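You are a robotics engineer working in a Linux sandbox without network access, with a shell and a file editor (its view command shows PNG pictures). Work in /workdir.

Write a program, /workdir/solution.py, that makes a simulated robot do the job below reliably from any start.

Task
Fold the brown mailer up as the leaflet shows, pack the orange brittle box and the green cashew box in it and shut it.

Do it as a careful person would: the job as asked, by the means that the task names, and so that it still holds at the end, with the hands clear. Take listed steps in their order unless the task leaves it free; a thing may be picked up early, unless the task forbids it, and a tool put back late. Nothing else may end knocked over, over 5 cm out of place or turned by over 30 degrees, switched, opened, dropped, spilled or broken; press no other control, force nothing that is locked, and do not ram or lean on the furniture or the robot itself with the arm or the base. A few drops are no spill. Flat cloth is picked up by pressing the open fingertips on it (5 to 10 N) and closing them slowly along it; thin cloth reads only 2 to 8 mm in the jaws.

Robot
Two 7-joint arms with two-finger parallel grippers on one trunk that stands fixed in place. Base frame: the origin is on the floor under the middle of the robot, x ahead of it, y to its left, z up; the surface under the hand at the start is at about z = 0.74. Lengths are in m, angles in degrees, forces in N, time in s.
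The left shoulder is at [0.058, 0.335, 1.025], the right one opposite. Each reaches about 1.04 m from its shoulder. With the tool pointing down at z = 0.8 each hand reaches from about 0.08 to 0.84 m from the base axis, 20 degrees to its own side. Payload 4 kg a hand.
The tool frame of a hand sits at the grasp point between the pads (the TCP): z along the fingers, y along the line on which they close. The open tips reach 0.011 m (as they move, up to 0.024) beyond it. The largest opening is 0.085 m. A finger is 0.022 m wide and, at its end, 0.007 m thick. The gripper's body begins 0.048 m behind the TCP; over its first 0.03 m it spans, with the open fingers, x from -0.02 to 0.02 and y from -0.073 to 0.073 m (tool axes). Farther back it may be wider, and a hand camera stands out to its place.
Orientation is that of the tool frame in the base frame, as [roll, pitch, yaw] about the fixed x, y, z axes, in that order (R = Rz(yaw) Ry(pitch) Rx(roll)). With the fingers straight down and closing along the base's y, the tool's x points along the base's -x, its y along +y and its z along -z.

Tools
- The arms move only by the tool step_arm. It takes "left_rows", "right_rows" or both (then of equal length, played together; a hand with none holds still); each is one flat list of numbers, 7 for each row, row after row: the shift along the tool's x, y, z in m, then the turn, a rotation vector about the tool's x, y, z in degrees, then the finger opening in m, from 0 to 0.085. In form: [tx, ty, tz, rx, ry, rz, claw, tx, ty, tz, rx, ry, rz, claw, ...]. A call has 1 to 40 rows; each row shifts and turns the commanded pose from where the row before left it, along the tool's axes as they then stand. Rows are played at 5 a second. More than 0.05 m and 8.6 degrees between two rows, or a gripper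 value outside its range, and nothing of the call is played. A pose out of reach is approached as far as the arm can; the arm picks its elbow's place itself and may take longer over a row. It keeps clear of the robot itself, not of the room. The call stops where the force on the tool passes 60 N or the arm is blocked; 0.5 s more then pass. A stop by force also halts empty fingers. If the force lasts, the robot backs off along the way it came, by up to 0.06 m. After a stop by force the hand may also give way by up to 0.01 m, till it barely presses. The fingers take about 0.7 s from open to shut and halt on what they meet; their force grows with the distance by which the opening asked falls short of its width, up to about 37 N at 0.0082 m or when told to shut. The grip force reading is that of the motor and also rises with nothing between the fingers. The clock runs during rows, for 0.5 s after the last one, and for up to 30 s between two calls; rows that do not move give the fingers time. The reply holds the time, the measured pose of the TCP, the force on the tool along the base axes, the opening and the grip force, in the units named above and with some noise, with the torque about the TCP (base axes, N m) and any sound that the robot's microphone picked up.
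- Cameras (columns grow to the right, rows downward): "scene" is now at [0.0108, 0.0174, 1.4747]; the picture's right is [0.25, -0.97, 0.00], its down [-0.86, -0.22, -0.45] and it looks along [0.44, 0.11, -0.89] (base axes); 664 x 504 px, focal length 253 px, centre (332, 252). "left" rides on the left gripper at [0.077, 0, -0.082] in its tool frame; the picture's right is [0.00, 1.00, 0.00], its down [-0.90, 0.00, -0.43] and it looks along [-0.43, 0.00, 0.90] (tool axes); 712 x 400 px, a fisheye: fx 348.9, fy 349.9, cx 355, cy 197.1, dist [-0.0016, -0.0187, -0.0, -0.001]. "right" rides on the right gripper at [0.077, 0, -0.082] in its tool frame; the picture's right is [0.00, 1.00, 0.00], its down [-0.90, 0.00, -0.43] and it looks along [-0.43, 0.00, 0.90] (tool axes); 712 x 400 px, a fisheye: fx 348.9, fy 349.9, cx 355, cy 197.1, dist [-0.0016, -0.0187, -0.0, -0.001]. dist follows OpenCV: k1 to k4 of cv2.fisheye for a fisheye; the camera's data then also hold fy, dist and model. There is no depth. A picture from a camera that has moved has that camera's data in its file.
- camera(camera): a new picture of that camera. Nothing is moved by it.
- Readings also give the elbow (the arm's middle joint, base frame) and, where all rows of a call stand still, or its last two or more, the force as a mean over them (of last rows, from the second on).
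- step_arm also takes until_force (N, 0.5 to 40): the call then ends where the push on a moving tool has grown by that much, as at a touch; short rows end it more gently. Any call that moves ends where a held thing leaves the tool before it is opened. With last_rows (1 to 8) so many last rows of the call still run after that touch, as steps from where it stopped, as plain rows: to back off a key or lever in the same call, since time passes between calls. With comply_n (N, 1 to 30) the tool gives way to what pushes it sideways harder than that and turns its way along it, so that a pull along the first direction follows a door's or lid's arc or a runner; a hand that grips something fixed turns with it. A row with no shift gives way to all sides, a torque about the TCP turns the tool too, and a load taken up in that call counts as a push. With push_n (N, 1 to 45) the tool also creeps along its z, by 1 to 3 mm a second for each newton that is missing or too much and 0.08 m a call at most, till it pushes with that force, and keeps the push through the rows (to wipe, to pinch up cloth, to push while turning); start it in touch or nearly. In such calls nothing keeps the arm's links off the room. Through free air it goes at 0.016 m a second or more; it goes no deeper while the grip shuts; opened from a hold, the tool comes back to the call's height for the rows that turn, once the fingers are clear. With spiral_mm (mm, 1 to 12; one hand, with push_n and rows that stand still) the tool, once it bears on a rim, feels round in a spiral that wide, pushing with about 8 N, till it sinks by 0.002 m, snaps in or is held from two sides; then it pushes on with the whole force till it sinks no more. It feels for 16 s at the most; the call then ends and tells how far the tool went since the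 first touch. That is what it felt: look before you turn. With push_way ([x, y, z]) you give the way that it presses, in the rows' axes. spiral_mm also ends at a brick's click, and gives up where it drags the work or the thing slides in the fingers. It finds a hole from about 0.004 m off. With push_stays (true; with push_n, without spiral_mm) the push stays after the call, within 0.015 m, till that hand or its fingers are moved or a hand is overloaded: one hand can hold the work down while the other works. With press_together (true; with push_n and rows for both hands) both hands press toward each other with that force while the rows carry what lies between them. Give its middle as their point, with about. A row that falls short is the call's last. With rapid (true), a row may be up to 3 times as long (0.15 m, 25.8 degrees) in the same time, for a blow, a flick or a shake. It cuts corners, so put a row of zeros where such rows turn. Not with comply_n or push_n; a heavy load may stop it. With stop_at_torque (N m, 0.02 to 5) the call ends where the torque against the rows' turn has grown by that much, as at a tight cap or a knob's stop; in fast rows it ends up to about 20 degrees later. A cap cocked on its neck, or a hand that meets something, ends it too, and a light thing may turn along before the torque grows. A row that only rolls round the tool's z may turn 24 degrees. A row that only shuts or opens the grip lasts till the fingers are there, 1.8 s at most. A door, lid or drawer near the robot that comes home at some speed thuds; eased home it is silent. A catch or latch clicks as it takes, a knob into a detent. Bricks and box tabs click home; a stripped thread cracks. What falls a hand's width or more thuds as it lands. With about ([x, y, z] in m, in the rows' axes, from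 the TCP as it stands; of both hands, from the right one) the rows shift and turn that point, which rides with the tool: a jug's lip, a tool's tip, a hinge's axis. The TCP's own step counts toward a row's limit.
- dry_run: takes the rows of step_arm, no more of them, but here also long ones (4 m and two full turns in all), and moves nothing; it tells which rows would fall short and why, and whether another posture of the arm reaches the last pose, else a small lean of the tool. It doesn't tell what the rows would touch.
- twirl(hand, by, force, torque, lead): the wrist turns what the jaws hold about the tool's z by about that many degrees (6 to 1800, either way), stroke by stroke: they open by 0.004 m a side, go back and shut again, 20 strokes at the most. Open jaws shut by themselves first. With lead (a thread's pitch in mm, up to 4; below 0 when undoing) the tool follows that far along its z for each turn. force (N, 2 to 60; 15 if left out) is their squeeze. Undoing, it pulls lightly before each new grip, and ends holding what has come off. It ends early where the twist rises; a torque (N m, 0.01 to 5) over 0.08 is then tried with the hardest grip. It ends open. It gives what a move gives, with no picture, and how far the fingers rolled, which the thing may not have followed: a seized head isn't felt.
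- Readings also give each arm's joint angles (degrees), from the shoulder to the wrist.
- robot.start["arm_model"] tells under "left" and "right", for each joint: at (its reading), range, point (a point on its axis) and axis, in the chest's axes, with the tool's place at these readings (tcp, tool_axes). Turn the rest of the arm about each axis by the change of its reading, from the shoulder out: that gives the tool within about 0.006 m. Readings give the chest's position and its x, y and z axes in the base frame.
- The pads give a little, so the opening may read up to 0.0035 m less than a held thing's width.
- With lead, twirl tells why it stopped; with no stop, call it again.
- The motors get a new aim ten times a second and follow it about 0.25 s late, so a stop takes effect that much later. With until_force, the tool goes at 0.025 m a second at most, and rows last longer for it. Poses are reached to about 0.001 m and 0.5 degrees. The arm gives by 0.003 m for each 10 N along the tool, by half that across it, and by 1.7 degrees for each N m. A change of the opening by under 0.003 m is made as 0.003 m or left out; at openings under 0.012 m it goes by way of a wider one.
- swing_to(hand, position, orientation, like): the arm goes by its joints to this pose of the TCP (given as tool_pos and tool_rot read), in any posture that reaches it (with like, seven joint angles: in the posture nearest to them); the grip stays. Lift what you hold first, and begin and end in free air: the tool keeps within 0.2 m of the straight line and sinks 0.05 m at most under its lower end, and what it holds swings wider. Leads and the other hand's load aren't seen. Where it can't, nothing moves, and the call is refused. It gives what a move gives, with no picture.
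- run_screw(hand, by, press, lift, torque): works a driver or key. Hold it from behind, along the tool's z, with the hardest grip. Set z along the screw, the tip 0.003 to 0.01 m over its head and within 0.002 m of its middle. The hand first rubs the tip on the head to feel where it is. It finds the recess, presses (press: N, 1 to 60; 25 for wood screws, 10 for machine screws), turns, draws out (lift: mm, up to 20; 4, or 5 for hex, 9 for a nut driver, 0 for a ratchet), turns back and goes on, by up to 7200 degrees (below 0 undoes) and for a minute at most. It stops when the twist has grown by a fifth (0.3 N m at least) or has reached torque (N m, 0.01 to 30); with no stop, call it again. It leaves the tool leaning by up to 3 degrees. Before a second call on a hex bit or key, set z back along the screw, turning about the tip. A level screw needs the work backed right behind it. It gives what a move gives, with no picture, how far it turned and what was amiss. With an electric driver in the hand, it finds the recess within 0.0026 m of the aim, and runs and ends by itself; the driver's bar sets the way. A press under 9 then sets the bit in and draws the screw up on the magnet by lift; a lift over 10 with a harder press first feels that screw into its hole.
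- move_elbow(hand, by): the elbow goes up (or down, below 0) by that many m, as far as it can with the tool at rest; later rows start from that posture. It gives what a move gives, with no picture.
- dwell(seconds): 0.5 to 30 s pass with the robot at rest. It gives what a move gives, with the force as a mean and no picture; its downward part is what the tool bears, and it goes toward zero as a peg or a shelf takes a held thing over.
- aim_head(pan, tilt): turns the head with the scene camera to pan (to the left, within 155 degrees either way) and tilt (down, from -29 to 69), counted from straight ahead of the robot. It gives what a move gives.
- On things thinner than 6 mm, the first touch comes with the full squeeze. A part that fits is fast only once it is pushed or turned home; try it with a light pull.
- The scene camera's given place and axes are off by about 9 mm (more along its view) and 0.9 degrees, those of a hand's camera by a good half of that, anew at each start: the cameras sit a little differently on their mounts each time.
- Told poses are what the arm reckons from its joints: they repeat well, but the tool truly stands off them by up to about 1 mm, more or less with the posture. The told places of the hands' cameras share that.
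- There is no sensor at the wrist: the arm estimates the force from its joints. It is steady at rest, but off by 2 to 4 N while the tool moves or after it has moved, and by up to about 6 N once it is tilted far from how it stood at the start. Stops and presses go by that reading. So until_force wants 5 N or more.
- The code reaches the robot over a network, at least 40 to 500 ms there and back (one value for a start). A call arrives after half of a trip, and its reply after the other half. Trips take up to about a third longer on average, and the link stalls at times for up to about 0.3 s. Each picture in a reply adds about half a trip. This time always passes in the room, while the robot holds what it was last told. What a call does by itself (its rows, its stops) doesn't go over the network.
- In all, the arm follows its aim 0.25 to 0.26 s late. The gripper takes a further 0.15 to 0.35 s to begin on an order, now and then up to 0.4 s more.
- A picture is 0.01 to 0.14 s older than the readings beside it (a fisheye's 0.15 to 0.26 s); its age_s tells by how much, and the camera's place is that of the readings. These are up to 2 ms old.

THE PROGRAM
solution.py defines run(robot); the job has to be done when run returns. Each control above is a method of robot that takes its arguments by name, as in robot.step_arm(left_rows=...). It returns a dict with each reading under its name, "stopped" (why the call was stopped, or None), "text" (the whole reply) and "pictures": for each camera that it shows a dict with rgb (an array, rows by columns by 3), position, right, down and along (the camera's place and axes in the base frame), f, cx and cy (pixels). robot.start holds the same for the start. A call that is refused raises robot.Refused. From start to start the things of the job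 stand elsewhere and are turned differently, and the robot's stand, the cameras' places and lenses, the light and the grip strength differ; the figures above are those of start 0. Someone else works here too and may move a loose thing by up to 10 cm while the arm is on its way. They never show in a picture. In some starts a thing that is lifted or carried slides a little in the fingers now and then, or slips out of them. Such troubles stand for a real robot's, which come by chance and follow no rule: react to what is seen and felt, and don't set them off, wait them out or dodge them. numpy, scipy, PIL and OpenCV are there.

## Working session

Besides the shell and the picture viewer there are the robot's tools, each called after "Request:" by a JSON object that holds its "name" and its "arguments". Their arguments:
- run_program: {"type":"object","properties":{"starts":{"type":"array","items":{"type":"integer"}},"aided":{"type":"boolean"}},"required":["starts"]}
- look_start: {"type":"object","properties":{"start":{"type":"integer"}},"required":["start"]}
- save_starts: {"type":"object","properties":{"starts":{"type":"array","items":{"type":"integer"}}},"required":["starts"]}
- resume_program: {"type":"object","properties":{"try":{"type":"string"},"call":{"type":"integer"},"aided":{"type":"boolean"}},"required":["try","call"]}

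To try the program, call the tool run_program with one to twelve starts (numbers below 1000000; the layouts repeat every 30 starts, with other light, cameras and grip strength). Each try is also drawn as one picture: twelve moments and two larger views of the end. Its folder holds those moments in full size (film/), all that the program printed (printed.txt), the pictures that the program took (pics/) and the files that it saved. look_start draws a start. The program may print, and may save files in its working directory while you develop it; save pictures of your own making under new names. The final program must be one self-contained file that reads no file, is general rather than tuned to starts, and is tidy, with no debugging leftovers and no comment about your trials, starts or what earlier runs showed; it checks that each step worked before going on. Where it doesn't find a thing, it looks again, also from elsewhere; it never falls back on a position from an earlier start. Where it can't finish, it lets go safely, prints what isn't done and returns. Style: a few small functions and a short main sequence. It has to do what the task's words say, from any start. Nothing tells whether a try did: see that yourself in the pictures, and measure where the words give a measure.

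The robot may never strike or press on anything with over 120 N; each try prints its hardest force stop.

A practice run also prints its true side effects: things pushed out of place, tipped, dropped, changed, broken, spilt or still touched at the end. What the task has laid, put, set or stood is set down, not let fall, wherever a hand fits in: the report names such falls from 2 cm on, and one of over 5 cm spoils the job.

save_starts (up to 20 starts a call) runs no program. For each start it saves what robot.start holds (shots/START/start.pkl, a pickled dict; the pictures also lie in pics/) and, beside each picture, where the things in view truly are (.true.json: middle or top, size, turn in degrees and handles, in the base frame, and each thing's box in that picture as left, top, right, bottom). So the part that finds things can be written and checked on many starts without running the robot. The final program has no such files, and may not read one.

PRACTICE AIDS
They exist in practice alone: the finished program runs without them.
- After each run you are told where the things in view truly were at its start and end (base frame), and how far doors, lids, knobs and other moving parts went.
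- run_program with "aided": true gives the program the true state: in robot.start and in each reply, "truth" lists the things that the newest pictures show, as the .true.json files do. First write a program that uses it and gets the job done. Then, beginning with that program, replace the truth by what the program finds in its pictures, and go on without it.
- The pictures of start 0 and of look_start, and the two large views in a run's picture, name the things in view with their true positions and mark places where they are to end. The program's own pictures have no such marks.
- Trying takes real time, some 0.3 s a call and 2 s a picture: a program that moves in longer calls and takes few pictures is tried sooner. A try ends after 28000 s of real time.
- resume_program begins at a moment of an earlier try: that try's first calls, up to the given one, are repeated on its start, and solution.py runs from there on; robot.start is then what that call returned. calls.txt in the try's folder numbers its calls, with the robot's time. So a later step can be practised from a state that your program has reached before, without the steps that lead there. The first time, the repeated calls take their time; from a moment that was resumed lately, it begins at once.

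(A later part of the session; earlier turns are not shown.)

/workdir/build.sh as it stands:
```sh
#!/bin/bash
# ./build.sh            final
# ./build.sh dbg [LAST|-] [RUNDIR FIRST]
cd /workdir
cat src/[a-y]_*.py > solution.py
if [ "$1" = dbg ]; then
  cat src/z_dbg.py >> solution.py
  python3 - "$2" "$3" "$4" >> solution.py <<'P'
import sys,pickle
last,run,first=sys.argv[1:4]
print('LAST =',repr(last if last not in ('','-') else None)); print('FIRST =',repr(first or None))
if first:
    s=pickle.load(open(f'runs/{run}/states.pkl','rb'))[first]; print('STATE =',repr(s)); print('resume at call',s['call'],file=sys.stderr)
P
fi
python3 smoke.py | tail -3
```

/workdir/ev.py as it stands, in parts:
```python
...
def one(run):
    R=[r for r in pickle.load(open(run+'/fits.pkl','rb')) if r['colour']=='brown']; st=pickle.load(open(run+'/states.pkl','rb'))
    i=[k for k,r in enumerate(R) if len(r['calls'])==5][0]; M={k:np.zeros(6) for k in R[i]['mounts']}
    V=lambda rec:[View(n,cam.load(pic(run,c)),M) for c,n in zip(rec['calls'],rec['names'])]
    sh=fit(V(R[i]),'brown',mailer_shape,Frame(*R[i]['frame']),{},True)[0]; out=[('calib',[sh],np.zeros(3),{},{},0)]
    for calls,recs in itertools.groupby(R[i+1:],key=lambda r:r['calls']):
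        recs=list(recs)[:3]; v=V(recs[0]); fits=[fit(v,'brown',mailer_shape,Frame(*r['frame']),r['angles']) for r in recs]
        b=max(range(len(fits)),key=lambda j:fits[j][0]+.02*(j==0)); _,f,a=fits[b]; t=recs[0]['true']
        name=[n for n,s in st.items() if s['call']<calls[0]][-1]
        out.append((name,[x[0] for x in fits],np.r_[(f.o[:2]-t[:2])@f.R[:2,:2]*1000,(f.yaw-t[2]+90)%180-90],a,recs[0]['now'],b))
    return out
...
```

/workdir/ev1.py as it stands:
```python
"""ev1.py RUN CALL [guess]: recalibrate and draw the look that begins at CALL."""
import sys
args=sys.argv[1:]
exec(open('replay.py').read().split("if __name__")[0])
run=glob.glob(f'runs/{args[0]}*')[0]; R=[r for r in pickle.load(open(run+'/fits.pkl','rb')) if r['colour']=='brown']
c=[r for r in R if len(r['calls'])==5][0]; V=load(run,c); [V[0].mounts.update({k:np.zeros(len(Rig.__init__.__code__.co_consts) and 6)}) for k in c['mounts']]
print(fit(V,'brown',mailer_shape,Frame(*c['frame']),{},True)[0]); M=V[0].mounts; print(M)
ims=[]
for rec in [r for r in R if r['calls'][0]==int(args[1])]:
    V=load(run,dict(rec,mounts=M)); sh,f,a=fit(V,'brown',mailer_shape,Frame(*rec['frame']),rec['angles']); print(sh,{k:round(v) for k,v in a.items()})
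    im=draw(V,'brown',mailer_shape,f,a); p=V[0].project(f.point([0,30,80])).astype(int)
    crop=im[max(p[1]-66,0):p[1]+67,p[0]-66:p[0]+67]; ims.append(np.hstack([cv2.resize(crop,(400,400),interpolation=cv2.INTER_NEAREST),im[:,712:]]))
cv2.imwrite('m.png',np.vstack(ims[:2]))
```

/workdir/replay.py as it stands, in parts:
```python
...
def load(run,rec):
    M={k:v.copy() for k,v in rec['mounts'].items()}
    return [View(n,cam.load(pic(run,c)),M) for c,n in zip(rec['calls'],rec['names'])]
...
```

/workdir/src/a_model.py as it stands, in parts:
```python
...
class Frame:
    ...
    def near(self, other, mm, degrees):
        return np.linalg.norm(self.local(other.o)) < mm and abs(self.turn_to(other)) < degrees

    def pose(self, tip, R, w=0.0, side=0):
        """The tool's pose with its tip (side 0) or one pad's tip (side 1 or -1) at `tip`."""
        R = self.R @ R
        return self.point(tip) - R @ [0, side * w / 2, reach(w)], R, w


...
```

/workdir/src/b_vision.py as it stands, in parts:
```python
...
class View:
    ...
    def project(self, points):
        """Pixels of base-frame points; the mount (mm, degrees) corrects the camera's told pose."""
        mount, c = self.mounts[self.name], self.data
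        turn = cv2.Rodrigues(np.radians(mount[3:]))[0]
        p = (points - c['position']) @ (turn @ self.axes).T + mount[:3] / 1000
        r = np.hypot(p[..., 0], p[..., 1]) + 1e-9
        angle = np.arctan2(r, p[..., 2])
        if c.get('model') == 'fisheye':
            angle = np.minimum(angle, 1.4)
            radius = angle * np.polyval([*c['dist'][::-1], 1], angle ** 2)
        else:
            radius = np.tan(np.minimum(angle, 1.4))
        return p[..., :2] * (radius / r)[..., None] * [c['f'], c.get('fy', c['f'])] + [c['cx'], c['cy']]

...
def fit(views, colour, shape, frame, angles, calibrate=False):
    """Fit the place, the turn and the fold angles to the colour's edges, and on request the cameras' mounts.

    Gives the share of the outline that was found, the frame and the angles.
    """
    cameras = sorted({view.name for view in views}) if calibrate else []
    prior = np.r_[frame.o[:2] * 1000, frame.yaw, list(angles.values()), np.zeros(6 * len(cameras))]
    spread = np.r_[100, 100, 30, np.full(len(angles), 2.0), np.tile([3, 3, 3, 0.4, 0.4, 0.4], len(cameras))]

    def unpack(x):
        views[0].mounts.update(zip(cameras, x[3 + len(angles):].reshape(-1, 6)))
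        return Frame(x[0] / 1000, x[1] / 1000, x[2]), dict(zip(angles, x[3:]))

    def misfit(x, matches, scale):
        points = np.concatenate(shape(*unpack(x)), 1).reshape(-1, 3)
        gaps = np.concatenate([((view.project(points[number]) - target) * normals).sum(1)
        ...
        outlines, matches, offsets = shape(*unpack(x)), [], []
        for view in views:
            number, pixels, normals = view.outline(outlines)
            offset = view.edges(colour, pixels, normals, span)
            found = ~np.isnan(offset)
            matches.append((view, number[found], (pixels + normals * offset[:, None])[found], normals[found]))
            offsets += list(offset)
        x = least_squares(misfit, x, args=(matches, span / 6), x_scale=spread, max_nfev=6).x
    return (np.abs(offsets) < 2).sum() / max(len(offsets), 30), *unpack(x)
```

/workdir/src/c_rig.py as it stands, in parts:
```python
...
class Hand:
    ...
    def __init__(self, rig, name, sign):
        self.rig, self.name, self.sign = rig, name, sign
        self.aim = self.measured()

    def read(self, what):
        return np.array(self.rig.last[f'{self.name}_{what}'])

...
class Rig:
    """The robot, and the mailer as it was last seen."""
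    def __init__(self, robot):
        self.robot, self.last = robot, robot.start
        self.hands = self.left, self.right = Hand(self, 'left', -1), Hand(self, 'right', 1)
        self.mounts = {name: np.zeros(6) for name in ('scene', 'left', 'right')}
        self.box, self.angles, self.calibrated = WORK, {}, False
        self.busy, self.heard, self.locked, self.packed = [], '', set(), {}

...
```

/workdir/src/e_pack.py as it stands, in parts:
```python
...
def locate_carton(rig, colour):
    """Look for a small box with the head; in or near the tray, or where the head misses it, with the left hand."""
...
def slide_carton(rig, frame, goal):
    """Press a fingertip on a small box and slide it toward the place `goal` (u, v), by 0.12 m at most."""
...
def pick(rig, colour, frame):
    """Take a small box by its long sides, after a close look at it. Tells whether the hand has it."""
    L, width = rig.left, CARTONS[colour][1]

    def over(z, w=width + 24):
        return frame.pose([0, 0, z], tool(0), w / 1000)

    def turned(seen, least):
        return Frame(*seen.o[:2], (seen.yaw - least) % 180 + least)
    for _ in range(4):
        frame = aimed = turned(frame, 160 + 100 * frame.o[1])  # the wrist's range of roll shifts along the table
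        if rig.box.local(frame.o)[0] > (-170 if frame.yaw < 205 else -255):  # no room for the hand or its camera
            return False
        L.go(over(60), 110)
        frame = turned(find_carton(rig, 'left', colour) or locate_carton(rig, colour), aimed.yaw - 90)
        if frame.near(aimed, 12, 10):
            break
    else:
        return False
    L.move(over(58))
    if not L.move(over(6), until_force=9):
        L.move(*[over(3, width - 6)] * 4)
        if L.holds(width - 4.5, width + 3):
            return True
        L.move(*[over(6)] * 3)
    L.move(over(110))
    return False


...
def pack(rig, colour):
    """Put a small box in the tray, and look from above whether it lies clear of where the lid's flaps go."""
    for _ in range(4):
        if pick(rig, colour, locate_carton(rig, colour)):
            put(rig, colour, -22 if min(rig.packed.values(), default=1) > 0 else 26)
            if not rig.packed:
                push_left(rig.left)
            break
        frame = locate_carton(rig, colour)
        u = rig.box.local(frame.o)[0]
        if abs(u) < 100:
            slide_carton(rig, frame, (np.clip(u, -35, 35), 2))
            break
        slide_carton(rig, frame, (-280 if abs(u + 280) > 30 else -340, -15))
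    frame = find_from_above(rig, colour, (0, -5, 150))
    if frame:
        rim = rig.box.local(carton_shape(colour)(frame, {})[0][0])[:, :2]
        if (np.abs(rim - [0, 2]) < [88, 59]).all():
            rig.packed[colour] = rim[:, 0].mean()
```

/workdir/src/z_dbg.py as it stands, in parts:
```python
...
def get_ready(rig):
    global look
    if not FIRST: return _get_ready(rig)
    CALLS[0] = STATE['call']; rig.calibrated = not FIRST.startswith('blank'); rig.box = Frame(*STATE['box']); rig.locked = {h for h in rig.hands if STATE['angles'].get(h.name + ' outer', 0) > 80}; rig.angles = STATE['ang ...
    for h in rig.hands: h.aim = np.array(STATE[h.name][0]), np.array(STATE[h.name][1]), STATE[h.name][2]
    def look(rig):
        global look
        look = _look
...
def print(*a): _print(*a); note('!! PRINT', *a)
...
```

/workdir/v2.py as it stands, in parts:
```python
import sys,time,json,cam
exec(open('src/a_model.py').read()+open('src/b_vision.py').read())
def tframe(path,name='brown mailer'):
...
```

View /workdir/m.png

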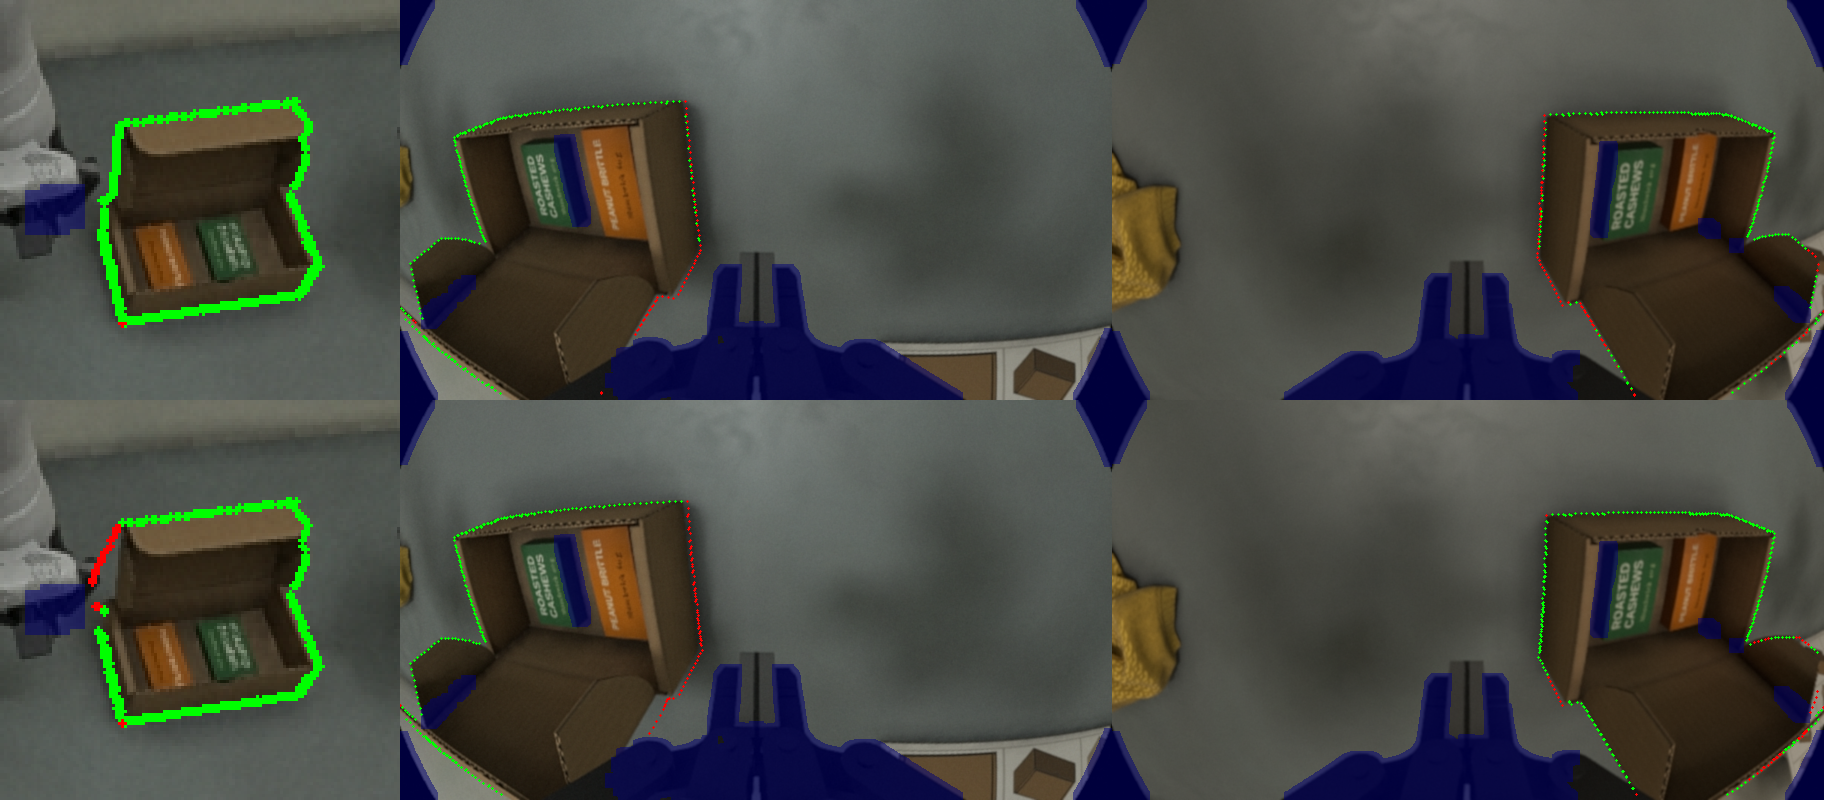

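```bash
cd /workdir && python3 - <<'P'
def rep(a,b):
    global s
    assert s.count(a)==1,(a,s.count(a)); s=s.replace(a,b)
p='src/b_vision.py'; s=open(p).read()
rep('''"""Pixels of base-frame points; the mount (mm, degrees) corrects the camera's told pose."""''','''"""Pixels of base-frame points. The mount corrects the told pose: the camera's shift and turn, the arm's shift."""''')
rep("turn = cv2.Rodrigues(np.radians(mount[3:]))[0]","turn = cv2.Rodrigues(np.radians(mount[3:6]))[0]")
rep("p = (points - c['position']) @ (turn @ self.axes).T + mount[:3] / 1000","p = (points - c['position'] - np.r_[mount[6:], 0] / 1000) @ (turn @ self.axes).T + mount[:3] / 1000")
rep("np.zeros(6 * len(cameras))]","np.zeros(8 * len(cameras))]")
rep("np.tile([3, 3, 3, 0.4, 0.4, 0.4], len(cameras))","np.tile([3, 3, 3, 0.4, 0.4, 0.4, 0.3, 0.3], len(cameras))")
rep(".reshape(-1, 6)))",".reshape(-1, 8)))")
rep("return (np.abs(offsets) < 2).sum() / max(len(offsets), 30), *unpack(x)","return np.nansum(np.clip(2 - np.abs(offsets) / 1.7, 0, 1)) / max(len(offsets), 30), *unpack(x)")
open(p,'w').write(s)
p='src/c_rig.py'; s=open(p).read()
rep("np.zeros(6) for name in ('scene'","np.zeros(8) for name in ('scene'")
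open(p,'w').write(s)
p='ev.py'; s=open(p).read()
rep("M={k:np.zeros(6) for k","M={k:np.zeros(8) for k")
open(p,'w').write(s)
p='ev1.py'; s=open(p).read()
rep("np.zeros(len(Rig.__init__.__code__.co_consts) and 6)","np.zeros(8)")
open(p,'w').write(s)
p='src/z_dbg.py'; s=open(p).read()
rep("rig.mounts.update({k: np.array(v) for k, v","rig.mounts.update({k: np.array((v + [0, 0])[:8]) for k, v")
open(p,'w').write(s)
P
export OMP_NUM_THREADS=1; python3 ev.py src; python3 - <<'P'
import pickle,numpy as np
O=pickle.load(open('ev.pkl','rb'))
for run,o in O.items():
    if '23' in run: print(run,[(r[0][:12],np.round(r[1],2).tolist()) for r in o if 'wing' in r[0] or 'calib' in r[0] or 'flap' in r[0]])
P
```

```text
calib              share 0.96..0.97 err mean [0. 0. 0.] max [0. 0. 0.] margin  []
blank measured     share 0.93..0.95 err mean [ 0.4 -0.1 -0. ] max [1.3 1.2 0.3] margin  []
back wall lifted   share 0.95..0.96 err mean [ 0.3 -0.2  0.1] max [1.7 1.1 0.3] margin 0.0(059s1) 0.0(059s10) -0.0(059s21) -0.0
back wall          share 0.93..0.95 err mean [ 0.4 -0.1  0. ] max [1.3 1.1 0.3] margin 0.0(059s1) 0.0(059s10) 0.0(059s21) -0.0
front wall lifted  share 0.90..0.92 err mean [ 0.4 -0.   0. ] max [1.7 0.8 0.2] margin -0.0(059s1) 0.0(059s10) -0.0(059s21) 0.0
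front wall         share 0.92..0.95 err mean [ 0.4 -0.3  0.1] max [1.4 1.5 0.3] margin -0.34(062s3) -0.33(062s3) -0.33(062s3) 0.15
right ears         share 0.90..0.96 err mean [ 0.4 -0.6  0.1] max [1.3 1.7 0.3] margin 0.02(059s6) 0.02(065s23) 0.03(059s1) 0.03
left ears          share 0.92..0.96 err mean [0.6 0.  0.1] max [1.7 1.3 0.3] margin -0.05(062s26) -0.05(062s26) -0.05(062s26) 0.02
right side lifted  share 0.97..0.98 err mean [ 0.1 -0.2 -0. ] max [1.7 1.2 0.5] margin 0.0(059s1) -0.0(059s10) 0.0(059s21) -0.0
right side wall    share 0.97..0.98 err mean [ 0.1 -0.1 -0.1] max [1.4 1.  0.5] margin -0.0(059s1) 0.0(059s10) 0.0(059s21) 0.0
left side lifted   share 0.94..0.97 err mean [ 0.2 -0.   0.1] max [1.4 1.2 0.3] margin 0.0(059s1) -0.0(059s10) -0.0(059s21) 0.0
left side wall     share 0.96..0.98 err mean [-0.1  0.1 -0.1] max [1.2 1.1 0.5] margin 0.0(059s1) -0.0(059s10) 0.0(059s21) -0.0
orange box         share 0.96..0.98 err mean [-0.   0.  -0.1] max [1.  1.  0.5] margin  []
green box          share 0.50..0.96 err mean [-0.2 -0.   0. ] max [1.2 1.1 0.8] margin -0.46(059s22) -0.46
tuck flap          share 0.96..0.97 err mean [ 0.1 -0.  -0.1] max [1.1 1.1 0.4] margin 0.0(059s6) 0.0(065s23) 0.0(065s5) 0.01
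right wing         share 0.94..0.96 err mean [-0.1  0.   0. ] max [0.9 1.1 0.5] margin 0.04(062s29) 0.05(059s1) 0.05(059s10) 0.05
left wing          share 0.95..0.96 err mean [ 0.  -0.1 -0. ] max [1.6 1.1 0.4] margin 0.0(065s23) 0.0(065s23) 0.0(065s23) 0.04
lid tucked in      share 0.99..1.00 err mean [-0.1 -0.1 -0. ] max [0.9 0.6 0.4] margin -0.14(062s12) 0.0(062s12) 0.08(065s7) 0.11
lid pressed home   share 0.99..1.00 err mean [-0.  -0.1 -0. ] max [0.9 0.6 0.4] margin -0.0(059s1) -0.0(059s10) -0.0(059s21) 0.0
runs/062_start23 [('calib', [0.97]), ('tuck flap', [0.97, 0.96, 0.9]), ('right wing', [0.95, 0.89, 0.88]), ('left wing', [0.96, 0.92, 0.9])]
runs/065_start23 [('calib', [0.97]), ('tuck flap', [0.96, 0.96, 0.89]), ('right wing', [0.96, 0.9, 0.89]), ('left wing', [0.98, 0.96, 0.92]), ('left wing+', [0.97, 0.96, 0.95]), ('left wing++', [0.97, 0.96, 0.95]), ('left wing+++', [0.97, 0.96, 0.95]), ('left wing+++', [0.97, 0.96, 0.94])]
```

```bash
cd /workdir && awk '/== orange box/,/== tuck flap/' runs/065_start9/log.txt | cut -c1-190 | grep -v "fit brown" | head -70; echo; awk '/== green box/,/== tuck flap/' runs/059_start22/log.txt | cut -c1-170 | grep -E "fit brown|==|M-?[0-9]{2}"
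```

```text
== orange box (resume at call 200, t=484.5)
    fit orange [201] share 1.00 err -5,2 y179.9  0.0s
202 pick L-406,-9,59 w69 f-0,1,2 R187,-26,139 f0,1,0 e21 | M-0,0 y-0.2
    fit orange [203] share 0.93 err -1,1 y-179.7  0.0s
204 pick L-401,-7,58 w69 f-1,1,1 R187,-26,139 f0,1,0 e20 | M-0,0 y-0.2
205 pick L-401,-6,6 w69 f-0,0,1 R187,-26,139 f0,1,0 e19 | M-0,0 y-0.2
206 pick L-401,-6,4 w43 f-1,-1,3 R187,-26,139 f0,1,0 e19 | M-0,0 y-0.2
207 carry L-265,-15,46 w43 f-1,1,1 R187,-26,139 f0,1,0 e22 | M-0,0 y-0.2 orange@-265,-15,51 y270
    fit orange [208] share 0.53 err 0,-1 y-179.8  0.0s
    fit orange [208] share 0.60 err -1,-0 y-179.7  0.0s
209 carry L-22,0,48 w43 f-1,-0,1 R187,-26,139 f0,1,0 e6 | M-0,0 y-0.2 orange@-22,0,53 y270
210 put L-22,1,7 w43 f-1,0,3 R187,-26,139 f0,1,0 e6 | M-0,0 y-0.2 orange@-22,1,12 y270
211 put L-22,-0,35 w52 f1,1,1 R187,-26,139 f0,1,0 e6 | M-0,0 y-0.2
212 push_left L-10,1,35 f-1,0,1 R187,-26,139 f0,1,0 e5 | M-0,0 y-0.2 orange@-50,3,12 y-89
213 find_from_above L-1,-6,150 f-1,0,1 R187,-26,139 f0,1,0 e6 | M-0,0 y-0.2
    fit orange [214] share 1.00 err 1,-0 y-179.7  0.0s
    fit orange [214] share 0.94 err 2,2 y-179.0  0.0s
    fit orange [214] share 0.66 err 4,3 y-179.6  0.0s
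215 park L-184,-24,140 f-0,1,1 R187,-26,139 f0,1,0 e24 | M-0,0 y-0.2
219 raise_elbow.move_elbow L-184,-24,140 f-0,1,1 R187,-26,139 f0,1,0 e22 | M-0,0 y-0.2
== green box (resume at call 219, t=525.5)
    fit green [220] share 1.00 err -3,-7 y-178.3  0.0s
221 pick L-528,24,60 w75 f-1,-0,2 R187,-26,139 f1,0,1 e32 | M-0,0 y-0.2
    fit green [222] share 1.00 err 1,0 y-179.5  0.0s
223 pick L-520,25,58 w75 f-2,-0,1 R187,-26,139 f1,0,1 e32 | M-0,0 y-0.2
224 pick L-520,26,6 w75 f0,-0,2 R187,-26,139 f1,0,1 e32 | M-0,0 y-0.2 green@-454,-9,10 y-47
225 pick L-521,26,3 w45 f-1,-0,1 R187,-26,139 f1,0,1 e32 | M-0,0 y-0.2
226 pick L-521,25,6 w75 f-1,1,1 R187,-26,139 f1,0,1 e32 | M-0,0 y-0.2
227 pick L-521,25,111 w75 f-1,1,0 R187,-26,139 f1,0,1 e32 | M-0,0 y-0.2
    fit green [228] share 1.00 err -2,-6 y-178.3  0.0s
229 slide_carton L-461,-10,80 f-1,1,2 R187,-26,139 f1,0,1 e32 | M-0,0 y-0.2
230 slide_carton L-460,-10,19 f-1,-1,5 R187,-26,139 f1,0,1 STOP stopped in row 3 (left hand): the force on the tool changed by as much as was asked; the commanded pose now lies on the row's 
231 slide_carton L-340,-14,26 f-2,-0,-0 R187,-26,139 f1,0,1 e23 | M-0,0 y-0.2 green@-349,-12,10 y-41
    fit green [232] share 0.00 err 1260,-605 y-154.0  0.0s
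233 find_from_above L-185,-21,200 f-1,-0,0 R187,-26,139 f1,-0,1 e20 | M-0,0 y-0.2
    fit green [234] share 1.00 err 3,-1 y-180.0  0.0s
    fit green [234] share 0.85 err 10,2 y-179.7  0.0s
    fit green [234] share 0.47 err 19,4 y-179.5  0.0s
235 pick L-347,-15,59 w75 f0,1,2 R187,-26,139 f0,0,1 e22 | M-0,0 y-0.2
    fit green [236] share 0.99 err 0,0 y-179.9  0.0s
237 pick L-348,-13,58 w75 f0,0,2 R187,-26,139 f0,0,1 e22 | M-0,0 y-0.2
238 pick L-348,-13,6 w75 f0,-0,1 R187,-26,139 f0,0,1 e20 | M-0,0 y-0.2
239 pick L-348,-13,4 w47 f-1,1,1 R187,-26,139 f0,0,1 e20 | M-0,0 y-0.2
240 carry L-265,-16,45 w47 f-1,0,-1 R187,-26,139 f0,0,1 e20 | M-0,0 y-0.2 green@-265,-14,52 y270
    fit green [241] share 0.62 err 0,-0 y-179.7  0.0s
    fit green [241] share 0.75 err -1,0 y-180.0  0.0s
242 carry L27,-1,48 w47 f0,0,1 R187,-26,139 f0,0,1 e2 | M-0,0 y-0.2 green@27,1,55 y270
243 put L27,-1,7 w47 f-0,-0,2 R187,-26,139 f0,0,1 e2 | M-0,0 y-0.2 green@27,1,13 y270
244 put L26,-1,35 w58 f0,0,2 R187,-26,139 f0,0,1 e2 | M-0,0 y-0.2
245 find_from_above L-1,-5,150 f-0,1,2 R187,-26,139 f0,1,1 e5 | M-0,0 y-0.2
    fit green [246] share 0.97 err -0,1 y179.9  0.0s
    fit green [246] share 0.47 err 1,0 y-179.9  0.0s
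    fit green [246] share 0.47 err 3,1 y179.9  0.0s
247 park L-182,-25,139 f-0,-0,2 R186,-26,140 f0,-0,0 e23 | M-0,0 y-0.2
== tuck flap (resume at call 250, t=581.9)

== green box (resume at call 233, t=544.3)
    fit brown [246, 247, 248] share 0.89 err -2,-0 y-0.1 B=89/89 rbe=86/90 F=89/90 rfe=87/90 lbe=86/90 lfe=87/90 ro=87/90 ri=59/88 rt=52/92 lo=88/90 li=89/89 lt=91/90 0.3
== green box+ (resume at call 248, t=566.9)
    fit brown [260, 261, 262] share 0.87 err -1,0 y0.1 B=89/89 rbe=86/90 F=89/90 rfe=87/90 lbe=86/90 lfe=86/90 ro=88/90 ri=58/88 rt=51/92 lo=87/90 li=89/90 lt=91/90 0.3s
== green box++ (resume at call 262, t=591.1)
269 put L-199,-15,36 w47 f0,0,0 R187,-26,140 f2,1,-1 | M39,-49 y22.8 orange@-7,-63,12 y114 green@-200,-16,42 y91
270 put L27,2,81 w47 f-0,-0,-0 R187,-26,140 f1,0,-1 | M136,-78 y17.6 B=91 rt=92 orange@83,-86,12 y109 green@27,1,87 y91
272 put L26,2,77 w47 f-2,-1,2 R187,-26,140 f1,-0,-1 | M136,-78 y17.7 green@27,2,84 y91
274 put L-231,-15,33 w47 f-0,0,1 R187,-26,140 f1,-0,-1 | M141,-83 y22.9 orange@88,-96,12 y114 green@-232,-16,39 y90
275 put L-232,-15,6 w47 f0,-1,1 R187,-26,140 f1,0,-1 | M141,-83 y22.9 green@-233,-16,12 y90
276 let_go L-232,-17,81 w59 f0,-1,0 R187,-26,140 f1,-0,-1 | M141,-83 y22.9 green@-234,-18,10 y90
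277 let_go L-233,-17,80 w59 f1,-1,-0 R199,-26,209 f-0,-1,-0 | M141,-83 y22.9
278 park L-184,-25,142 f0,-1,1 R186,-26,140 f0,0,0 | M141,-83 y22.9
    fit brown [279, 280, 281] share 0.04 err -123,123 y1.7 B=89/90 rbe=86/90 F=89/90 rfe=87/90 lbe=86/90 lfe=86/90 ro=88/90 ri=58/88 rt=51/92 lo=87/90 li=89/90 lt=91/89 0
    fit brown [279, 280, 281] share 0.64 err 2,-1 y0.5 B=90/90 rbe=86/90 F=88/90 rfe=87/90 lbe=84/90 lfe=84/90 ro=88/90 ri=58/88 rt=50/92 lo=86/90 li=89/90 lt=91/89 0.3s
== green box+++ (resume at call 281, t=627.8)
    fit brown [287, 288, 289] share 0.86 err -1,-0 y0.2 B=90/90 rbe=86/90 F=89/90 rfe=86/90 lbe=85/90 lfe=85/90 ro=89/90 ri=58/88 rt=50/91 lo=87/90 li=89/90 lt=91/89 0.4s
    fit brown [305, 306, 307] share 0.88 err -2,0 y0.1 B=90/90 rbe=86/90 F=89/90 rfe=86/90 lbe=86/90 lfe=85/90 ro=88/90 ri=58/88 rt=50/91 lo=88/90 li=89/90 lt=91/89 0.4s
== tuck flap (resume at call 308, t=694.9)
```

```bash
cd /workdir && python3 - <<'P'
def rep(a,b):
    global s
    assert s.count(a)==1,(a,s.count(a)); s=s.replace(a,b)
p='src/e_pack.py'; s=open(p).read()
rep("""    for _ in range(4):
        if pick(rig, colour, locate_carton(rig, colour)):
""","""    for _ in range(4):
        aimed = locate_carton(rig, colour)
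        if pick(rig, colour, aimed):
""")
rep("""        slide_carton(rig, frame, (-280 if abs(u + 280) > 30 else -340, -15))
""","""        if frame.near(aimed, 25, 360):
            slide_carton(rig, frame, (-280 if abs(u + 280) > 30 else -340, -15))
""")
open(p,'w').write(s)
P
./build.sh dbg
```

```text
The mailer is folded, packed and shut.
smoke ok 194
```

Request:
{"name": "run_program", "arguments": {"starts": [43,44,45,46,47,49,50,55,57,58], "aided": true}}

```text
start 43: the program ran to its end; ended at 836 s after 302 calls; force stops 0; side effects: none; picture: runs/066_start43/film.png
truly, at the start (base frame, m): brown mailer middle [0.442, -0.097, 0.741], turned -108.0 degrees; orange brittle box middle [0.347, 0.228, 0.749], turned -19.0 degrees; brown mailer inside top [0.446, -0.099, 0.743], turned -108.0 degrees; green cashew box middle [0.466, 0.253, 0.75], turned 66.0 degrees; leaflet middle [0.662, 0.272, 0.873], turned -91.0 degrees; brown mailer left inner wall middle [0.505, 0.097, 0.742], turned to 0.0 degrees (shut 90.0, open 0.0); brown mailer right back ear middle [0.49, -0.247, 0.741], turned to 0.0 degrees (shut 90.0, open 0.0); brown mailer back wall middle [0.531, -0.126, 0.741], turned to 0.0 degrees (shut 90.0, open 0.0); brown mailer left wall top middle [0.494, 0.064, 0.742], turned to 0.0 degrees (shut 90.0, open 0.0); brown mailer right lid wing middle [0.583, -0.264, 0.741], turned to 0.0 degrees (shut 90.0, open 0.0); brown mailer right outer wall middle [0.4, -0.226, 0.741], turned to 0.0 degrees (shut 90.0, open 0.0); brown mailer right wall top middle [0.39, -0.259, 0.741], turned to 0.0 degrees (shut 90.0, open 0.0); brown mailer lid middle [0.617, -0.154, 0.741], turned to 0.0 degrees (shut 90.0, open 0.0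); brown mailer left front ear middle [0.394, 0.052, 0.742], turned to -0.0 degrees (shut 90.0, open 0.0); brown mailer left outer wall middle [0.483, 0.031, 0.742], turned to 0.0 degrees (shut 90.0, open 0.0); brown mailer right inner wall middle [0.379, -0.292, 0.741], turned to 0.0 degrees (shut 90.0, open 0.0)
truly, at the end (base frame, m): brown mailer left wall top middle [0.436, -0.118, 0.804], turned to 92.5 degrees (shut 90.0, open 0.0); brown mailer right wall top middle [0.432, -0.318, 0.804], turned to 90.6 degrees (shut 90.0, open 0.0); brown mailer left outer wall middle [0.436, -0.114, 0.773], turned to 89.6 degrees (shut 90.0, open 0.0); brown mailer left lid wing middle [0.436, -0.126, 0.779], turned to 91.2 degrees (shut 90.0, open 0.0); brown mailer left inner wall middle [0.436, -0.122, 0.773], turned to 86.8 degrees (shut 90.0, open 0.0); brown mailer right outer wall middle [0.432, -0.322, 0.773], turned to 89.6 degrees (shut 90.0, open 0.0); brown mailer right lid wing middle [0.433, -0.309, 0.779], turned to 91.2 degrees (shut 90.0, open 0.0); brown mailer right inner wall middle [0.432, -0.314, 0.773], turned to 88.7 degrees (shut 90.0, open 0.0); brown mailer lid middle [0.435, -0.218, 0.802], turned to 91.1 degrees (shut 90.0, open 0.0); brown mailer front wall middle [0.372, -0.217, 0.773], turned to 89.2 degrees (shut 90.0, open 0.0); brown mailer tuck flap middle [0.375, -0.217, 0.772], turned to 88.5 degrees (shut 90.0, open 0.0); brown mailer back wall middle [0.495, -0.219, 0.773], turned to 91.1 degrees (shut 90.0, open 0.0); leaflet middle [0.662, 0.272, 0.873], turned -91.0 degrees
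truly, parts that move: brown mailer left inner wall turns from 90 (shut) to 0 (open) degrees: 0 at the start, 0 to 109.6 on the way, 86.8 at the end; brown mailer right back ear turns from 90 (shut) to 0 (open) degrees: 0 at the start, -8.7 to 146 on the way, 89.6 at the end; brown mailer back wall turns from 90 (shut) to 0 (open) degrees: 0 at the start, 0 to 139.4 on the way, 91.1 at the end; brown mailer left wall top turns from 90 (shut) to 0 (open) degrees: 0 at the start, 0 to 98 on the way, 92.5 at the end; brown mailer right lid wing turns from 90 (shut) to 0 (open) degrees: 0 at the start, 0 to 154.4 on the way, 91.2 at the end; brown mailer right outer wall turns from 90 (shut) to 0 (open) degrees: 0 at the start, 0 to 90.5 on the way, 89.6 at the end; brown mailer right wall top turns from 90 (shut) to 0 (open) degrees: 0 at the start, -0.1 to 94.3 on the way, 90.6 at the end; brown mailer lid turns from 90 (shut) to 0 (open) degrees: 0 at the start, -2.8 to 91.1 on the way, 91.1 at the end
The mailer is folded, packed and shut.

start 44: the program ran to its end; ended at 724 s after 305 calls; force stops 0; side effects: none; picture: runs/066_start44/film.png
truly, at the start (base frame, m): brown mailer middle [0.467, -0.082, 0.741], turned -123.0 degrees; orange brittle box middle [0.425, 0.18, 0.749], turned 4.0 degrees; brown mailer inside top [0.471, -0.084, 0.743], turned -123.0 degrees; green cashew box middle [0.474, 0.287, 0.75], turned 61.0 degrees; leaflet middle [0.778, 0.246, 0.873], turned -91.0 degrees; brown mailer back wall middle [0.546, -0.133, 0.741], turned to -0.0 degrees (shut 90.0, open 0.0); brown mailer right back ear middle [0.475, -0.239, 0.741], turned to 0.0 degrees (shut 90.0, open 0.0); brown mailer right lid wing middle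 [0.561, -0.28, 0.741], turned to 0.0 degrees (shut 90.0, open 0.0); brown mailer lid middle [0.622, -0.182, 0.741], turned to -0.0 degrees (shut 90.0, open 0.0); brown mailer right outer wall middle [0.394, -0.196, 0.741], turned to 0.0 degrees (shut 90.0, open 0.0); brown mailer right wall top middle [0.375, -0.225, 0.741], turned to 0.0 degrees (shut 90.0, open 0.0); brown mailer left inner wall middle [0.578, 0.089, 0.741], turned to 0.0 degrees (shut 90.0, open 0.0); brown mailer right inner wall middle [0.357, -0.254, 0.741], turned to 0.0 degrees (shut 90.0, open 0.0); brown mailer left back ear middle [0.613, -0.025, 0.741], turned to 0.0 degrees (shut 90.0, open 0.0); brown mailer tuck flap middle [0.696, -0.23, 0.741], turned to -0.0 degrees (shut 90.0, open 0.0); brown mailer front wall middle [0.389, -0.032, 0.741], turned to 0.0 degrees (shut 90.0, open 0.0)
truly, at the end (base frame, m): brown mailer left wall top middle [0.435, -0.125, 0.804], turned to 92.1 degrees (shut 90.0, open 0.0); brown mailer right wall top middle [0.438, -0.325, 0.804], turned to 91.3 degrees (shut 90.0, open 0.0); brown mailer left outer wall middle [0.435, -0.122, 0.773], turned to 89.6 degrees (shut 90.0, open 0.0); brown mailer right outer wall middle [0.438, -0.329, 0.773], turned to 89.6 degrees (shut 90.0, open 0.0); brown mailer left lid wing middle [0.435, -0.134, 0.779], turned to 91.3 degrees (shut 90.0, open 0.0); brown mailer right lid wing middle [0.438, -0.316, 0.779], turned to 92.1 degrees (shut 90.0, open 0.0); brown mailer left inner wall middle [0.435, -0.129, 0.773], turned to 87.2 degrees (shut 90.0, open 0.0); brown mailer right inner wall middle [0.438, -0.322, 0.773], turned to 88.1 degrees (shut 90.0, open 0.0); brown mailer lid middle [0.437, -0.225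, 0.803], turned to 90.6 degrees (shut 90.0, open 0.0); brown mailer tuck flap middle [0.378, -0.226, 0.773], turned to 89.1 degrees (shut 90.0, open 0.0); brown mailer front wall middle [0.375, -0.226, 0.773], turned to 89.2 degrees (shut 90.0, open 0.0); brown mailer back wall middle [0.497, -0.224, 0.773], turned to 91.2 degrees (shut 90.0, open 0.0)
truly, parts that move: brown mailer back wall turns from 90 (shut) to 0 (open) degrees: -0 at the start, -0 to 138.8 on the way, 91.2 at the end; brown mailer right back ear turns from 90 (shut) to 0 (open) degrees: 0 at the start, -6.8 to 145.1 on the way, 89.6 at the end; brown mailer right lid wing turns from 90 (shut) to 0 (open) degrees: 0 at the start, 0 to 155.1 on the way, 92.1 at the end; brown mailer lid turns from 90 (shut) to 0 (open) degrees: -0 at the start, -3.1 to 90.6 on the way, 90.6 at the end; brown mailer right outer wall turns from 90 (shut) to 0 (open) degrees: 0 at the start, -3.7 to 90.4 on the way, 89.6 at the end; brown mailer right wall top turns from 90 (shut) to 0 (open) degrees: 0 at the start, -0.1 to 94.3 on the way, 91.3 at the end; brown mailer left inner wall turns from 90 (shut) to 0 (open) degrees: 0 at the start, -0.1 to 104.4 on the way, 87.2 at the end; brown mailer right inner wall turns from 90 (shut) to 0 (open) degrees: 0 at the start, 0 to 112.2 on the way, 88.1 at the end
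The mailer is folded, packed and shut.

start 45: the program ran to its end; ended at 731 s after 303 calls; force stops 0; side effects: none; picture: runs/066_start45/film.png
truly, at the start (base frame, m): brown mailer middle [0.459, -0.171, 0.741], turned -81.0 degrees; orange brittle box middle [0.357, 0.13, 0.749], turned -4.0 degrees; brown mailer inside top [0.463, -0.171, 0.743], turned -81.0 degrees; green cashew box middle [0.447, 0.323, 0.75], turned 160.0 degrees; brown mailer right outer wall middle [0.481, -0.305, 0.741], turned to 0.0 degrees (shut 90.0, open 0.0); brown mailer right back ear middle [0.571, -0.282, 0.741], turned to 0.0 degrees (shut 90.0, open 0.0); brown mailer right wall top middle [0.487, -0.339, 0.741], turned to 0.0 degrees (shut 90.0, open 0.0); brown mailer back wall middle [0.551, -0.156, 0.741], turned to -0.0 degrees (shut 90.0, open 0.0); brown mailer right front ear middle [0.39, -0.312, 0.741], turned to -0.0 degrees (shut 90.0, open 0.0); brown mailer front wall middle [0.368, -0.187, 0.741], turned to 0.0 degrees (shut 90.0, open 0.0); brown mailer right inner wall middle [0.493, -0.373, 0.741], turned to 0.0 degrees (shut 90.0, open 0.0); brown mailer right lid wing middle [0.661, -0.255, 0.741], turned to 0.0 degrees (shut 90.0, open 0.0); brown mailer lid middle [0.641, -0.141, 0.741], turned to -0.0 degrees (shut 90.0, open 0.0); leaflet middle [0.656, 0.264, 0.873], turned -85.0 degrees; brown mailer left outer wall middle [0.437, -0.038, 0.741], turned to 0.0 degrees (shut 90.0, open 0.0); brown mailer left back ear middle [0.529, -0.031, 0.741], turned to 0.0 degrees (shut 90.0, open 0.0)
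truly, at the end (base frame, m): brown mailer left wall top middle [0.442, -0.124, 0.804], turned to 91.8 degrees (shut 90.0, open 0.0); brown mailer right wall top middle [0.439, -0.325, 0.804], turned to 90.9 degrees (shut 90.0, open 0.0); brown mailer left outer wall middle [0.442, -0.121, 0.773], turned to 89.6 degrees (shut 90.0, open 0.0); brown mailer right outer wall middle [0.439, -0.328, 0.773], turned to 89.6 degrees (shut 90.0, open 0.0); brown mailer left lid wing middle [0.442, -0.133, 0.779], turned to 91.0 degrees (shut 90.0, open 0.0); brown mailer right lid wing middle [0.439, -0.316, 0.779], turned to 92.0 degrees (shut 90.0, open 0.0); brown mailer left inner wall middle [0.442, -0.128, 0.773], turned to 87.6 degrees (shut 90.0, open 0.0); brown mailer right inner wall middle [0.439, -0.321, 0.773], turned to 88.4 degrees (shut 90.0, open 0.0); brown mailer lid middle [0.441, -0.224, 0.802], turned to 91.1 degrees (shut 90.0, open 0.0); brown mailer front wall middle [0.378, -0.223, 0.773], turned to 89.3 degrees (shut 90.0, open 0.0); brown mailer tuck flap middle [0.381, -0.223, 0.772], turned to 88.5 degrees (shut 90.0, open 0.0); brown mailer back wall middle [0.501, -0.225, 0.773], turned to 91.1 degrees (shut 90.0, open 0.0); leaflet middle [0.656, 0.264, 0.873], turned -85.0 degrees
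truly, parts that move: brown mailer right outer wall turns from 90 (shut) to 0 (open) degrees: 0 at the start, -3.9 to 90.5 on the way, 89.6 at the end; brown mailer right back ear turns from 90 (shut) to 0 (open) degrees: 0 at the start, -6.8 to 148.2 on the way, 89.6 at the end; brown mailer right wall top turns from 90 (shut) to 0 (open) degrees: 0 at the start, 0 to 93.8 on the way, 90.9 at the end; brown mailer back wall turns from 90 (shut) to 0 (open) degrees: -0 at the start, -0 to 138.7 on the way, 91.1 at the end; brown mailer right front ear turns from 90 (shut) to 0 (open) degrees: -0 at the start, -2.2 to 149.4 on the way, 89.6 at the end; brown mailer front wall turns from 90 (shut) to 0 (open) degrees: 0 at the start, 0 to 135.7 on the way, 89.3 at the end; brown mailer right inner wall turns from 90 (shut) to 0 (open) degrees: 0 at the start, 0 to 111.3 on the way, 88.4 at the end; brown mailer right lid wing turns from 90 (shut) to 0 (open) degrees: 0 at the start, 0 to 155 on the way, 92 at the end
The mailer is folded, packed and shut.

start 46: the program ran to its end; ended at 738 s after 300 calls; force stops 0; side effects: none; picture: runs/066_start46/film.png
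truly, at the start (base frame, m): brown mailer middle [0.345, -0.081, 0.741], turned -84.0 degrees; orange brittle box middle [0.346, 0.354, 0.749], turned -118.0 degrees; brown mailer inside top [0.349, -0.081, 0.743], turned -84.0 degrees; green cashew box middle [0.313, 0.213, 0.75], turned 9.0 degrees; leaflet middle [0.664, 0.299, 0.873], turned -92.0 degrees; brown mailer back wall middle [0.437, -0.071, 0.741], turned to -0.0 degrees (shut 90.0, open 0.0); brown mailer right back ear middle [0.45, -0.198, 0.741], turned to 0.0 degrees (shut 90.0, open 0.0); brown mailer lid middle [0.528, -0.061, 0.741], turned to -0.0 degrees (shut 90.0, open 0.0); brown mailer right lid wing middle [0.542, -0.175, 0.741], turned to 0.0 degrees (shut 90.0, open 0.0); brown mailer right outer wall middle [0.359, -0.215, 0.741], turned to 0.0 degrees (shut 90.0, open 0.0); brown mailer right wall top middle [0.363, -0.25, 0.741], turned to 0.0 degrees (shut 90.0, open 0.0); brown mailer left back ear middle [0.422, 0.056, 0.741], turned to 0.0 degrees (shut 90.0, open 0.0); brown mailer tuck flap middle [0.615, -0.051, 0.741], turned to -0.0 degrees (shut 90.0, open 0.0); brown mailer right inner wall middle [0.367, -0.284, 0.741], turned to 0.0 degrees (shut 90.0, open 0.0); brown mailer left lid wing middle [0.516, 0.054, 0.741], turned to 0.0 degrees (shut 90.0, open 0.0); brown mailer front wall middle [0.252, -0.091, 0.741], turned to 0.0 degrees (shut 90.0, open 0.0)
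truly, at the end (base frame, m): brown mailer left wall top middle [0.435, -0.122, 0.805], turned to 89.5 degrees (shut 90.0, open 0.0); brown mailer right wall top middle [0.432, -0.322, 0.804], turned to 91.0 degrees (shut 90.0, open 0.0); brown mailer left outer wall middle [0.435, -0.118, 0.773], turned to 89.6 degrees (shut 90.0, open 0.0); brown mailer left lid wing middle [0.435, -0.131, 0.779], turned to 91.9 degrees (shut 90.0, open 0.0); brown mailer left inner wall middle [0.435, -0.125, 0.774], turned to 89.8 degrees (shut 90.0, open 0.0); brown mailer right outer wall middle [0.431, -0.325, 0.773], turned to 89.6 degrees (shut 90.0, open 0.0); brown mailer right lid wing middle [0.432, -0.313, 0.779], turned to 91.3 degrees (shut 90.0, open 0.0); brown mailer right inner wall middle [0.432, -0.318, 0.773], turned to 88.3 degrees (shut 90.0, open 0.0); brown mailer lid middle [0.433, -0.222, 0.802], turned to 91.0 degrees (shut 90.0, open 0.0); brown mailer front wall middle [0.371, -0.221, 0.773], turned to 89.2 degrees (shut 90.0, open 0.0); brown mailer tuck flap middle [0.374, -0.221, 0.772], turned to 88.6 degrees (shut 90.0, open 0.0); brown mailer back wall middle [0.494, -0.223, 0.773], turned to 91.2 degrees (shut 90.0, open 0.0); leaflet middle [0.664, 0.299, 0.873], turned -92.0 degrees
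truly, parts that move: brown mailer back wall turns from 90 (shut) to 0 (open) degrees: -0 at the start, -0 to 138.5 on the way, 91.2 at the end; brown mailer right back ear turns from 90 (shut) to 0 (open) degrees: 0 at the start, -6.6 to 147.8 on the way, 89.6 at the end; brown mailer lid turns from 90 (shut) to 0 (open) degrees: -0 at the start, -3.4 to 91 on the way, 91 at the end; brown mailer right lid wing turns from 90 (shut) to 0 (open) degrees: 0 at the start, 0 to 154.9 on the way, 91.3 at the end; brown mailer right outer wall turns from 90 (shut) to 0 (open) degrees: 0 at the start, -3.8 to 90.4 on the way, 89.6 at the end; brown mailer right wall top turns from 90 (shut) to 0 (open) degrees: 0 at the start, -0.2 to 93.9 on the way, 91 at the end; brown mailer left back ear turns from 90 (shut) to 0 (open) degrees: 0 at the start, -6 to 147.2 on the way, 89.6 at the end; brown mailer tuck flap turns from 90 (shut) to 0 (open) degrees: -0 at the start, -0 to 130.1 on the way, 88.6 at the end
The mailer is folded, packed and shut.

start 47: the program ran to its end; ended at 759 s after 299 calls; force stops 0; side effects: none; picture: runs/066_start47/film.png
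truly, at the start (base frame, m): brown mailer middle [0.338, -0.07, 0.741], turned -98.0 degrees; orange brittle box middle [0.314, 0.244, 0.749], turned 150.0 degrees; brown mailer inside top [0.342, -0.07, 0.743], turned -98.0 degrees; green cashew box middle [0.496, 0.148, 0.75], turned -83.0 degrees; brown mailer right lid wing middle [0.505, -0.209, 0.741], turned to 0.0 degrees (shut 90.0, open 0.0); brown mailer lid middle [0.52, -0.095, 0.741], turned to -0.0 degrees (shut 90.0, open 0.0); brown mailer right back ear middle [0.411, -0.208, 0.741], turned to 0.0 degrees (shut 90.0, open 0.0); brown mailer tuck flap middle [0.607, -0.107, 0.741], turned to -0.0 degrees (shut 90.0, open 0.0); brown mailer back wall middle [0.43, -0.082, 0.741], turned to -0.0 degrees (shut 90.0, open 0.0); leaflet middle [0.676, 0.316, 0.873], turned -90.0 degrees; brown mailer right outer wall middle [0.319, -0.203, 0.741], turned to 0.0 degrees (shut 90.0, open 0.0); brown mailer left lid wing middle [0.537, 0.019, 0.741], turned to 0.0 degrees (shut 90.0, open 0.0); brown mailer right wall top middle [0.314, -0.238, 0.741], turned to 0.0 degrees (shut 90.0, open 0.0); brown mailer right inner wall middle [0.31, -0.272, 0.741], turned to 0.0 degrees (shut 90.0, open 0.0); brown mailer left back ear middle [0.446, 0.044, 0.741], turned to 0.0 degrees (shut 90.0, open 0.0); brown mailer right front ear middle [0.229, -0.183, 0.741], turned to -0.0 degrees (shut 90.0, open 0.0)
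truly, at the end (base frame, m): brown mailer left wall top middle [0.437, -0.124, 0.804], turned to 92.7 degrees (shut 90.0, open 0.0); brown mailer right wall top middle [0.443, -0.325, 0.804], turned to 90.9 degrees (shut 90.0, open 0.0); brown mailer left outer wall middle [0.437, -0.121, 0.773], turned to 89.6 degrees (shut 90.0, open 0.0); brown mailer left lid wing middle [0.437, -0.133, 0.779], turned to 90.4 degrees (shut 90.0, open 0.0); brown mailer right outer wall middle [0.443, -0.328, 0.773], turned to 89.6 degrees (shut 90.0, open 0.0); brown mailer left inner wall middle [0.437, -0.128, 0.773], turned to 86.6 degrees (shut 90.0, open 0.0); brown mailer right lid wing middle [0.443, -0.316, 0.779], turned to 91.8 degrees (shut 90.0, open 0.0); brown mailer right inner wall middle [0.443, -0.321, 0.773], turned to 88.4 degrees (shut 90.0, open 0.0); brown mailer lid middle [0.44, -0.224, 0.802], turned to 91.0 degrees (shut 90.0, open 0.0); brown mailer front wall middle [0.378, -0.226, 0.773], turned to 89.2 degrees (shut 90.0, open 0.0); brown mailer tuck flap middle [0.381, -0.226, 0.772], turned to 88.6 degrees (shut 90.0, open 0.0); brown mailer back wall middle [0.501, -0.223, 0.773], turned to 91.2 degrees (shut 90.0, open 0.0); leaflet middle [0.676, 0.316, 0.873], turned -90.0 degrees
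truly, parts that move: brown mailer right lid wing turns from 90 (shut) to 0 (open) degrees: 0 at the start, 0 to 155.7 on the way, 91.8 at the end; brown mailer lid turns from 90 (shut) to 0 (open) degrees: -0 at the start, -5.4 to 91 on the way, 91 at the end; brown mailer right back ear turns from 90 (shut) to 0 (open) degrees: 0 at the start, -5.9 to 146.7 on the way, 89.6 at the end; brown mailer tuck flap turns from 90 (shut) to 0 (open) degrees: -0 at the start, -0 to 130.2 on the way, 88.6 at the end; brown mailer back wall turns from 90 (shut) to 0 (open) degrees: -0 at the start, -0 to 138.2 on the way, 91.2 at the end; brown mailer right outer wall turns from 90 (shut) to 0 (open) degrees: 0 at the start, -3.8 to 90.5 on the way, 89.6 at the end; brown mailer left lid wing turns from 90 (shut) to 0 (open) degrees: 0 at the start, -1.8 to 152.2 on the way, 90.4 at the end; brown mailer right wall top turns from 90 (shut) to 0 (open) degrees: 0 at the start, -0.1 to 94.3 on the way, 90.9 at the end
The mailer is folded, packed and shut.

start 49: the program ran to its end; ended at 773 s after 300 calls; force stops 0; side effects: none; picture: runs/066_start49/film.png
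truly, at the start (base frame, m): brown mailer middle [0.379, -0.045, 0.741], turned -113.0 degrees; orange brittle box middle [0.348, 0.278, 0.749], turned 73.0 degrees; brown mailer inside top [0.383, -0.047, 0.743], turned -113.0 degrees; green cashew box middle [0.467, 0.283, 0.75], turned 159.0 degrees; leaflet middle [0.664, 0.306, 0.873], turned -90.0 degrees; brown mailer back wall middle [0.465, -0.082, 0.741], turned to -0.0 degrees (shut 90.0, open 0.0); brown mailer right back ear middle [0.413, -0.199, 0.741], turned to 0.0 degrees (shut 90.0, open 0.0); brown mailer lid middle [0.549, -0.118, 0.741], turned to -0.0 degrees (shut 90.0, open 0.0); brown mailer right lid wing middle [0.504, -0.225, 0.741], turned to 0.0 degrees (shut 90.0, open 0.0); brown mailer right outer wall middle [0.326, -0.169, 0.741], turned to 0.0 degrees (shut 90.0, open 0.0); brown mailer right wall top middle [0.312, -0.201, 0.741], turned to 0.0 degrees (shut 90.0, open 0.0); brown mailer left back ear middle [0.514, 0.035, 0.741], turned to 0.0 degrees (shut 90.0, open 0.0); brown mailer left inner wall middle [0.46, 0.142, 0.741], turned to 0.0 degrees (shut 90.0, open 0.0); brown mailer left lid wing middle [0.595, -0.013, 0.741], turned to 0.0 degrees (shut 90.0, open 0.0); brown mailer right inner wall middle [0.298, -0.233, 0.741], turned to 0.0 degrees (shut 90.0, open 0.0); brown mailer front wall middle [0.294, -0.008, 0.741], turned to 0.0 degrees (shut 90.0, open 0.0)
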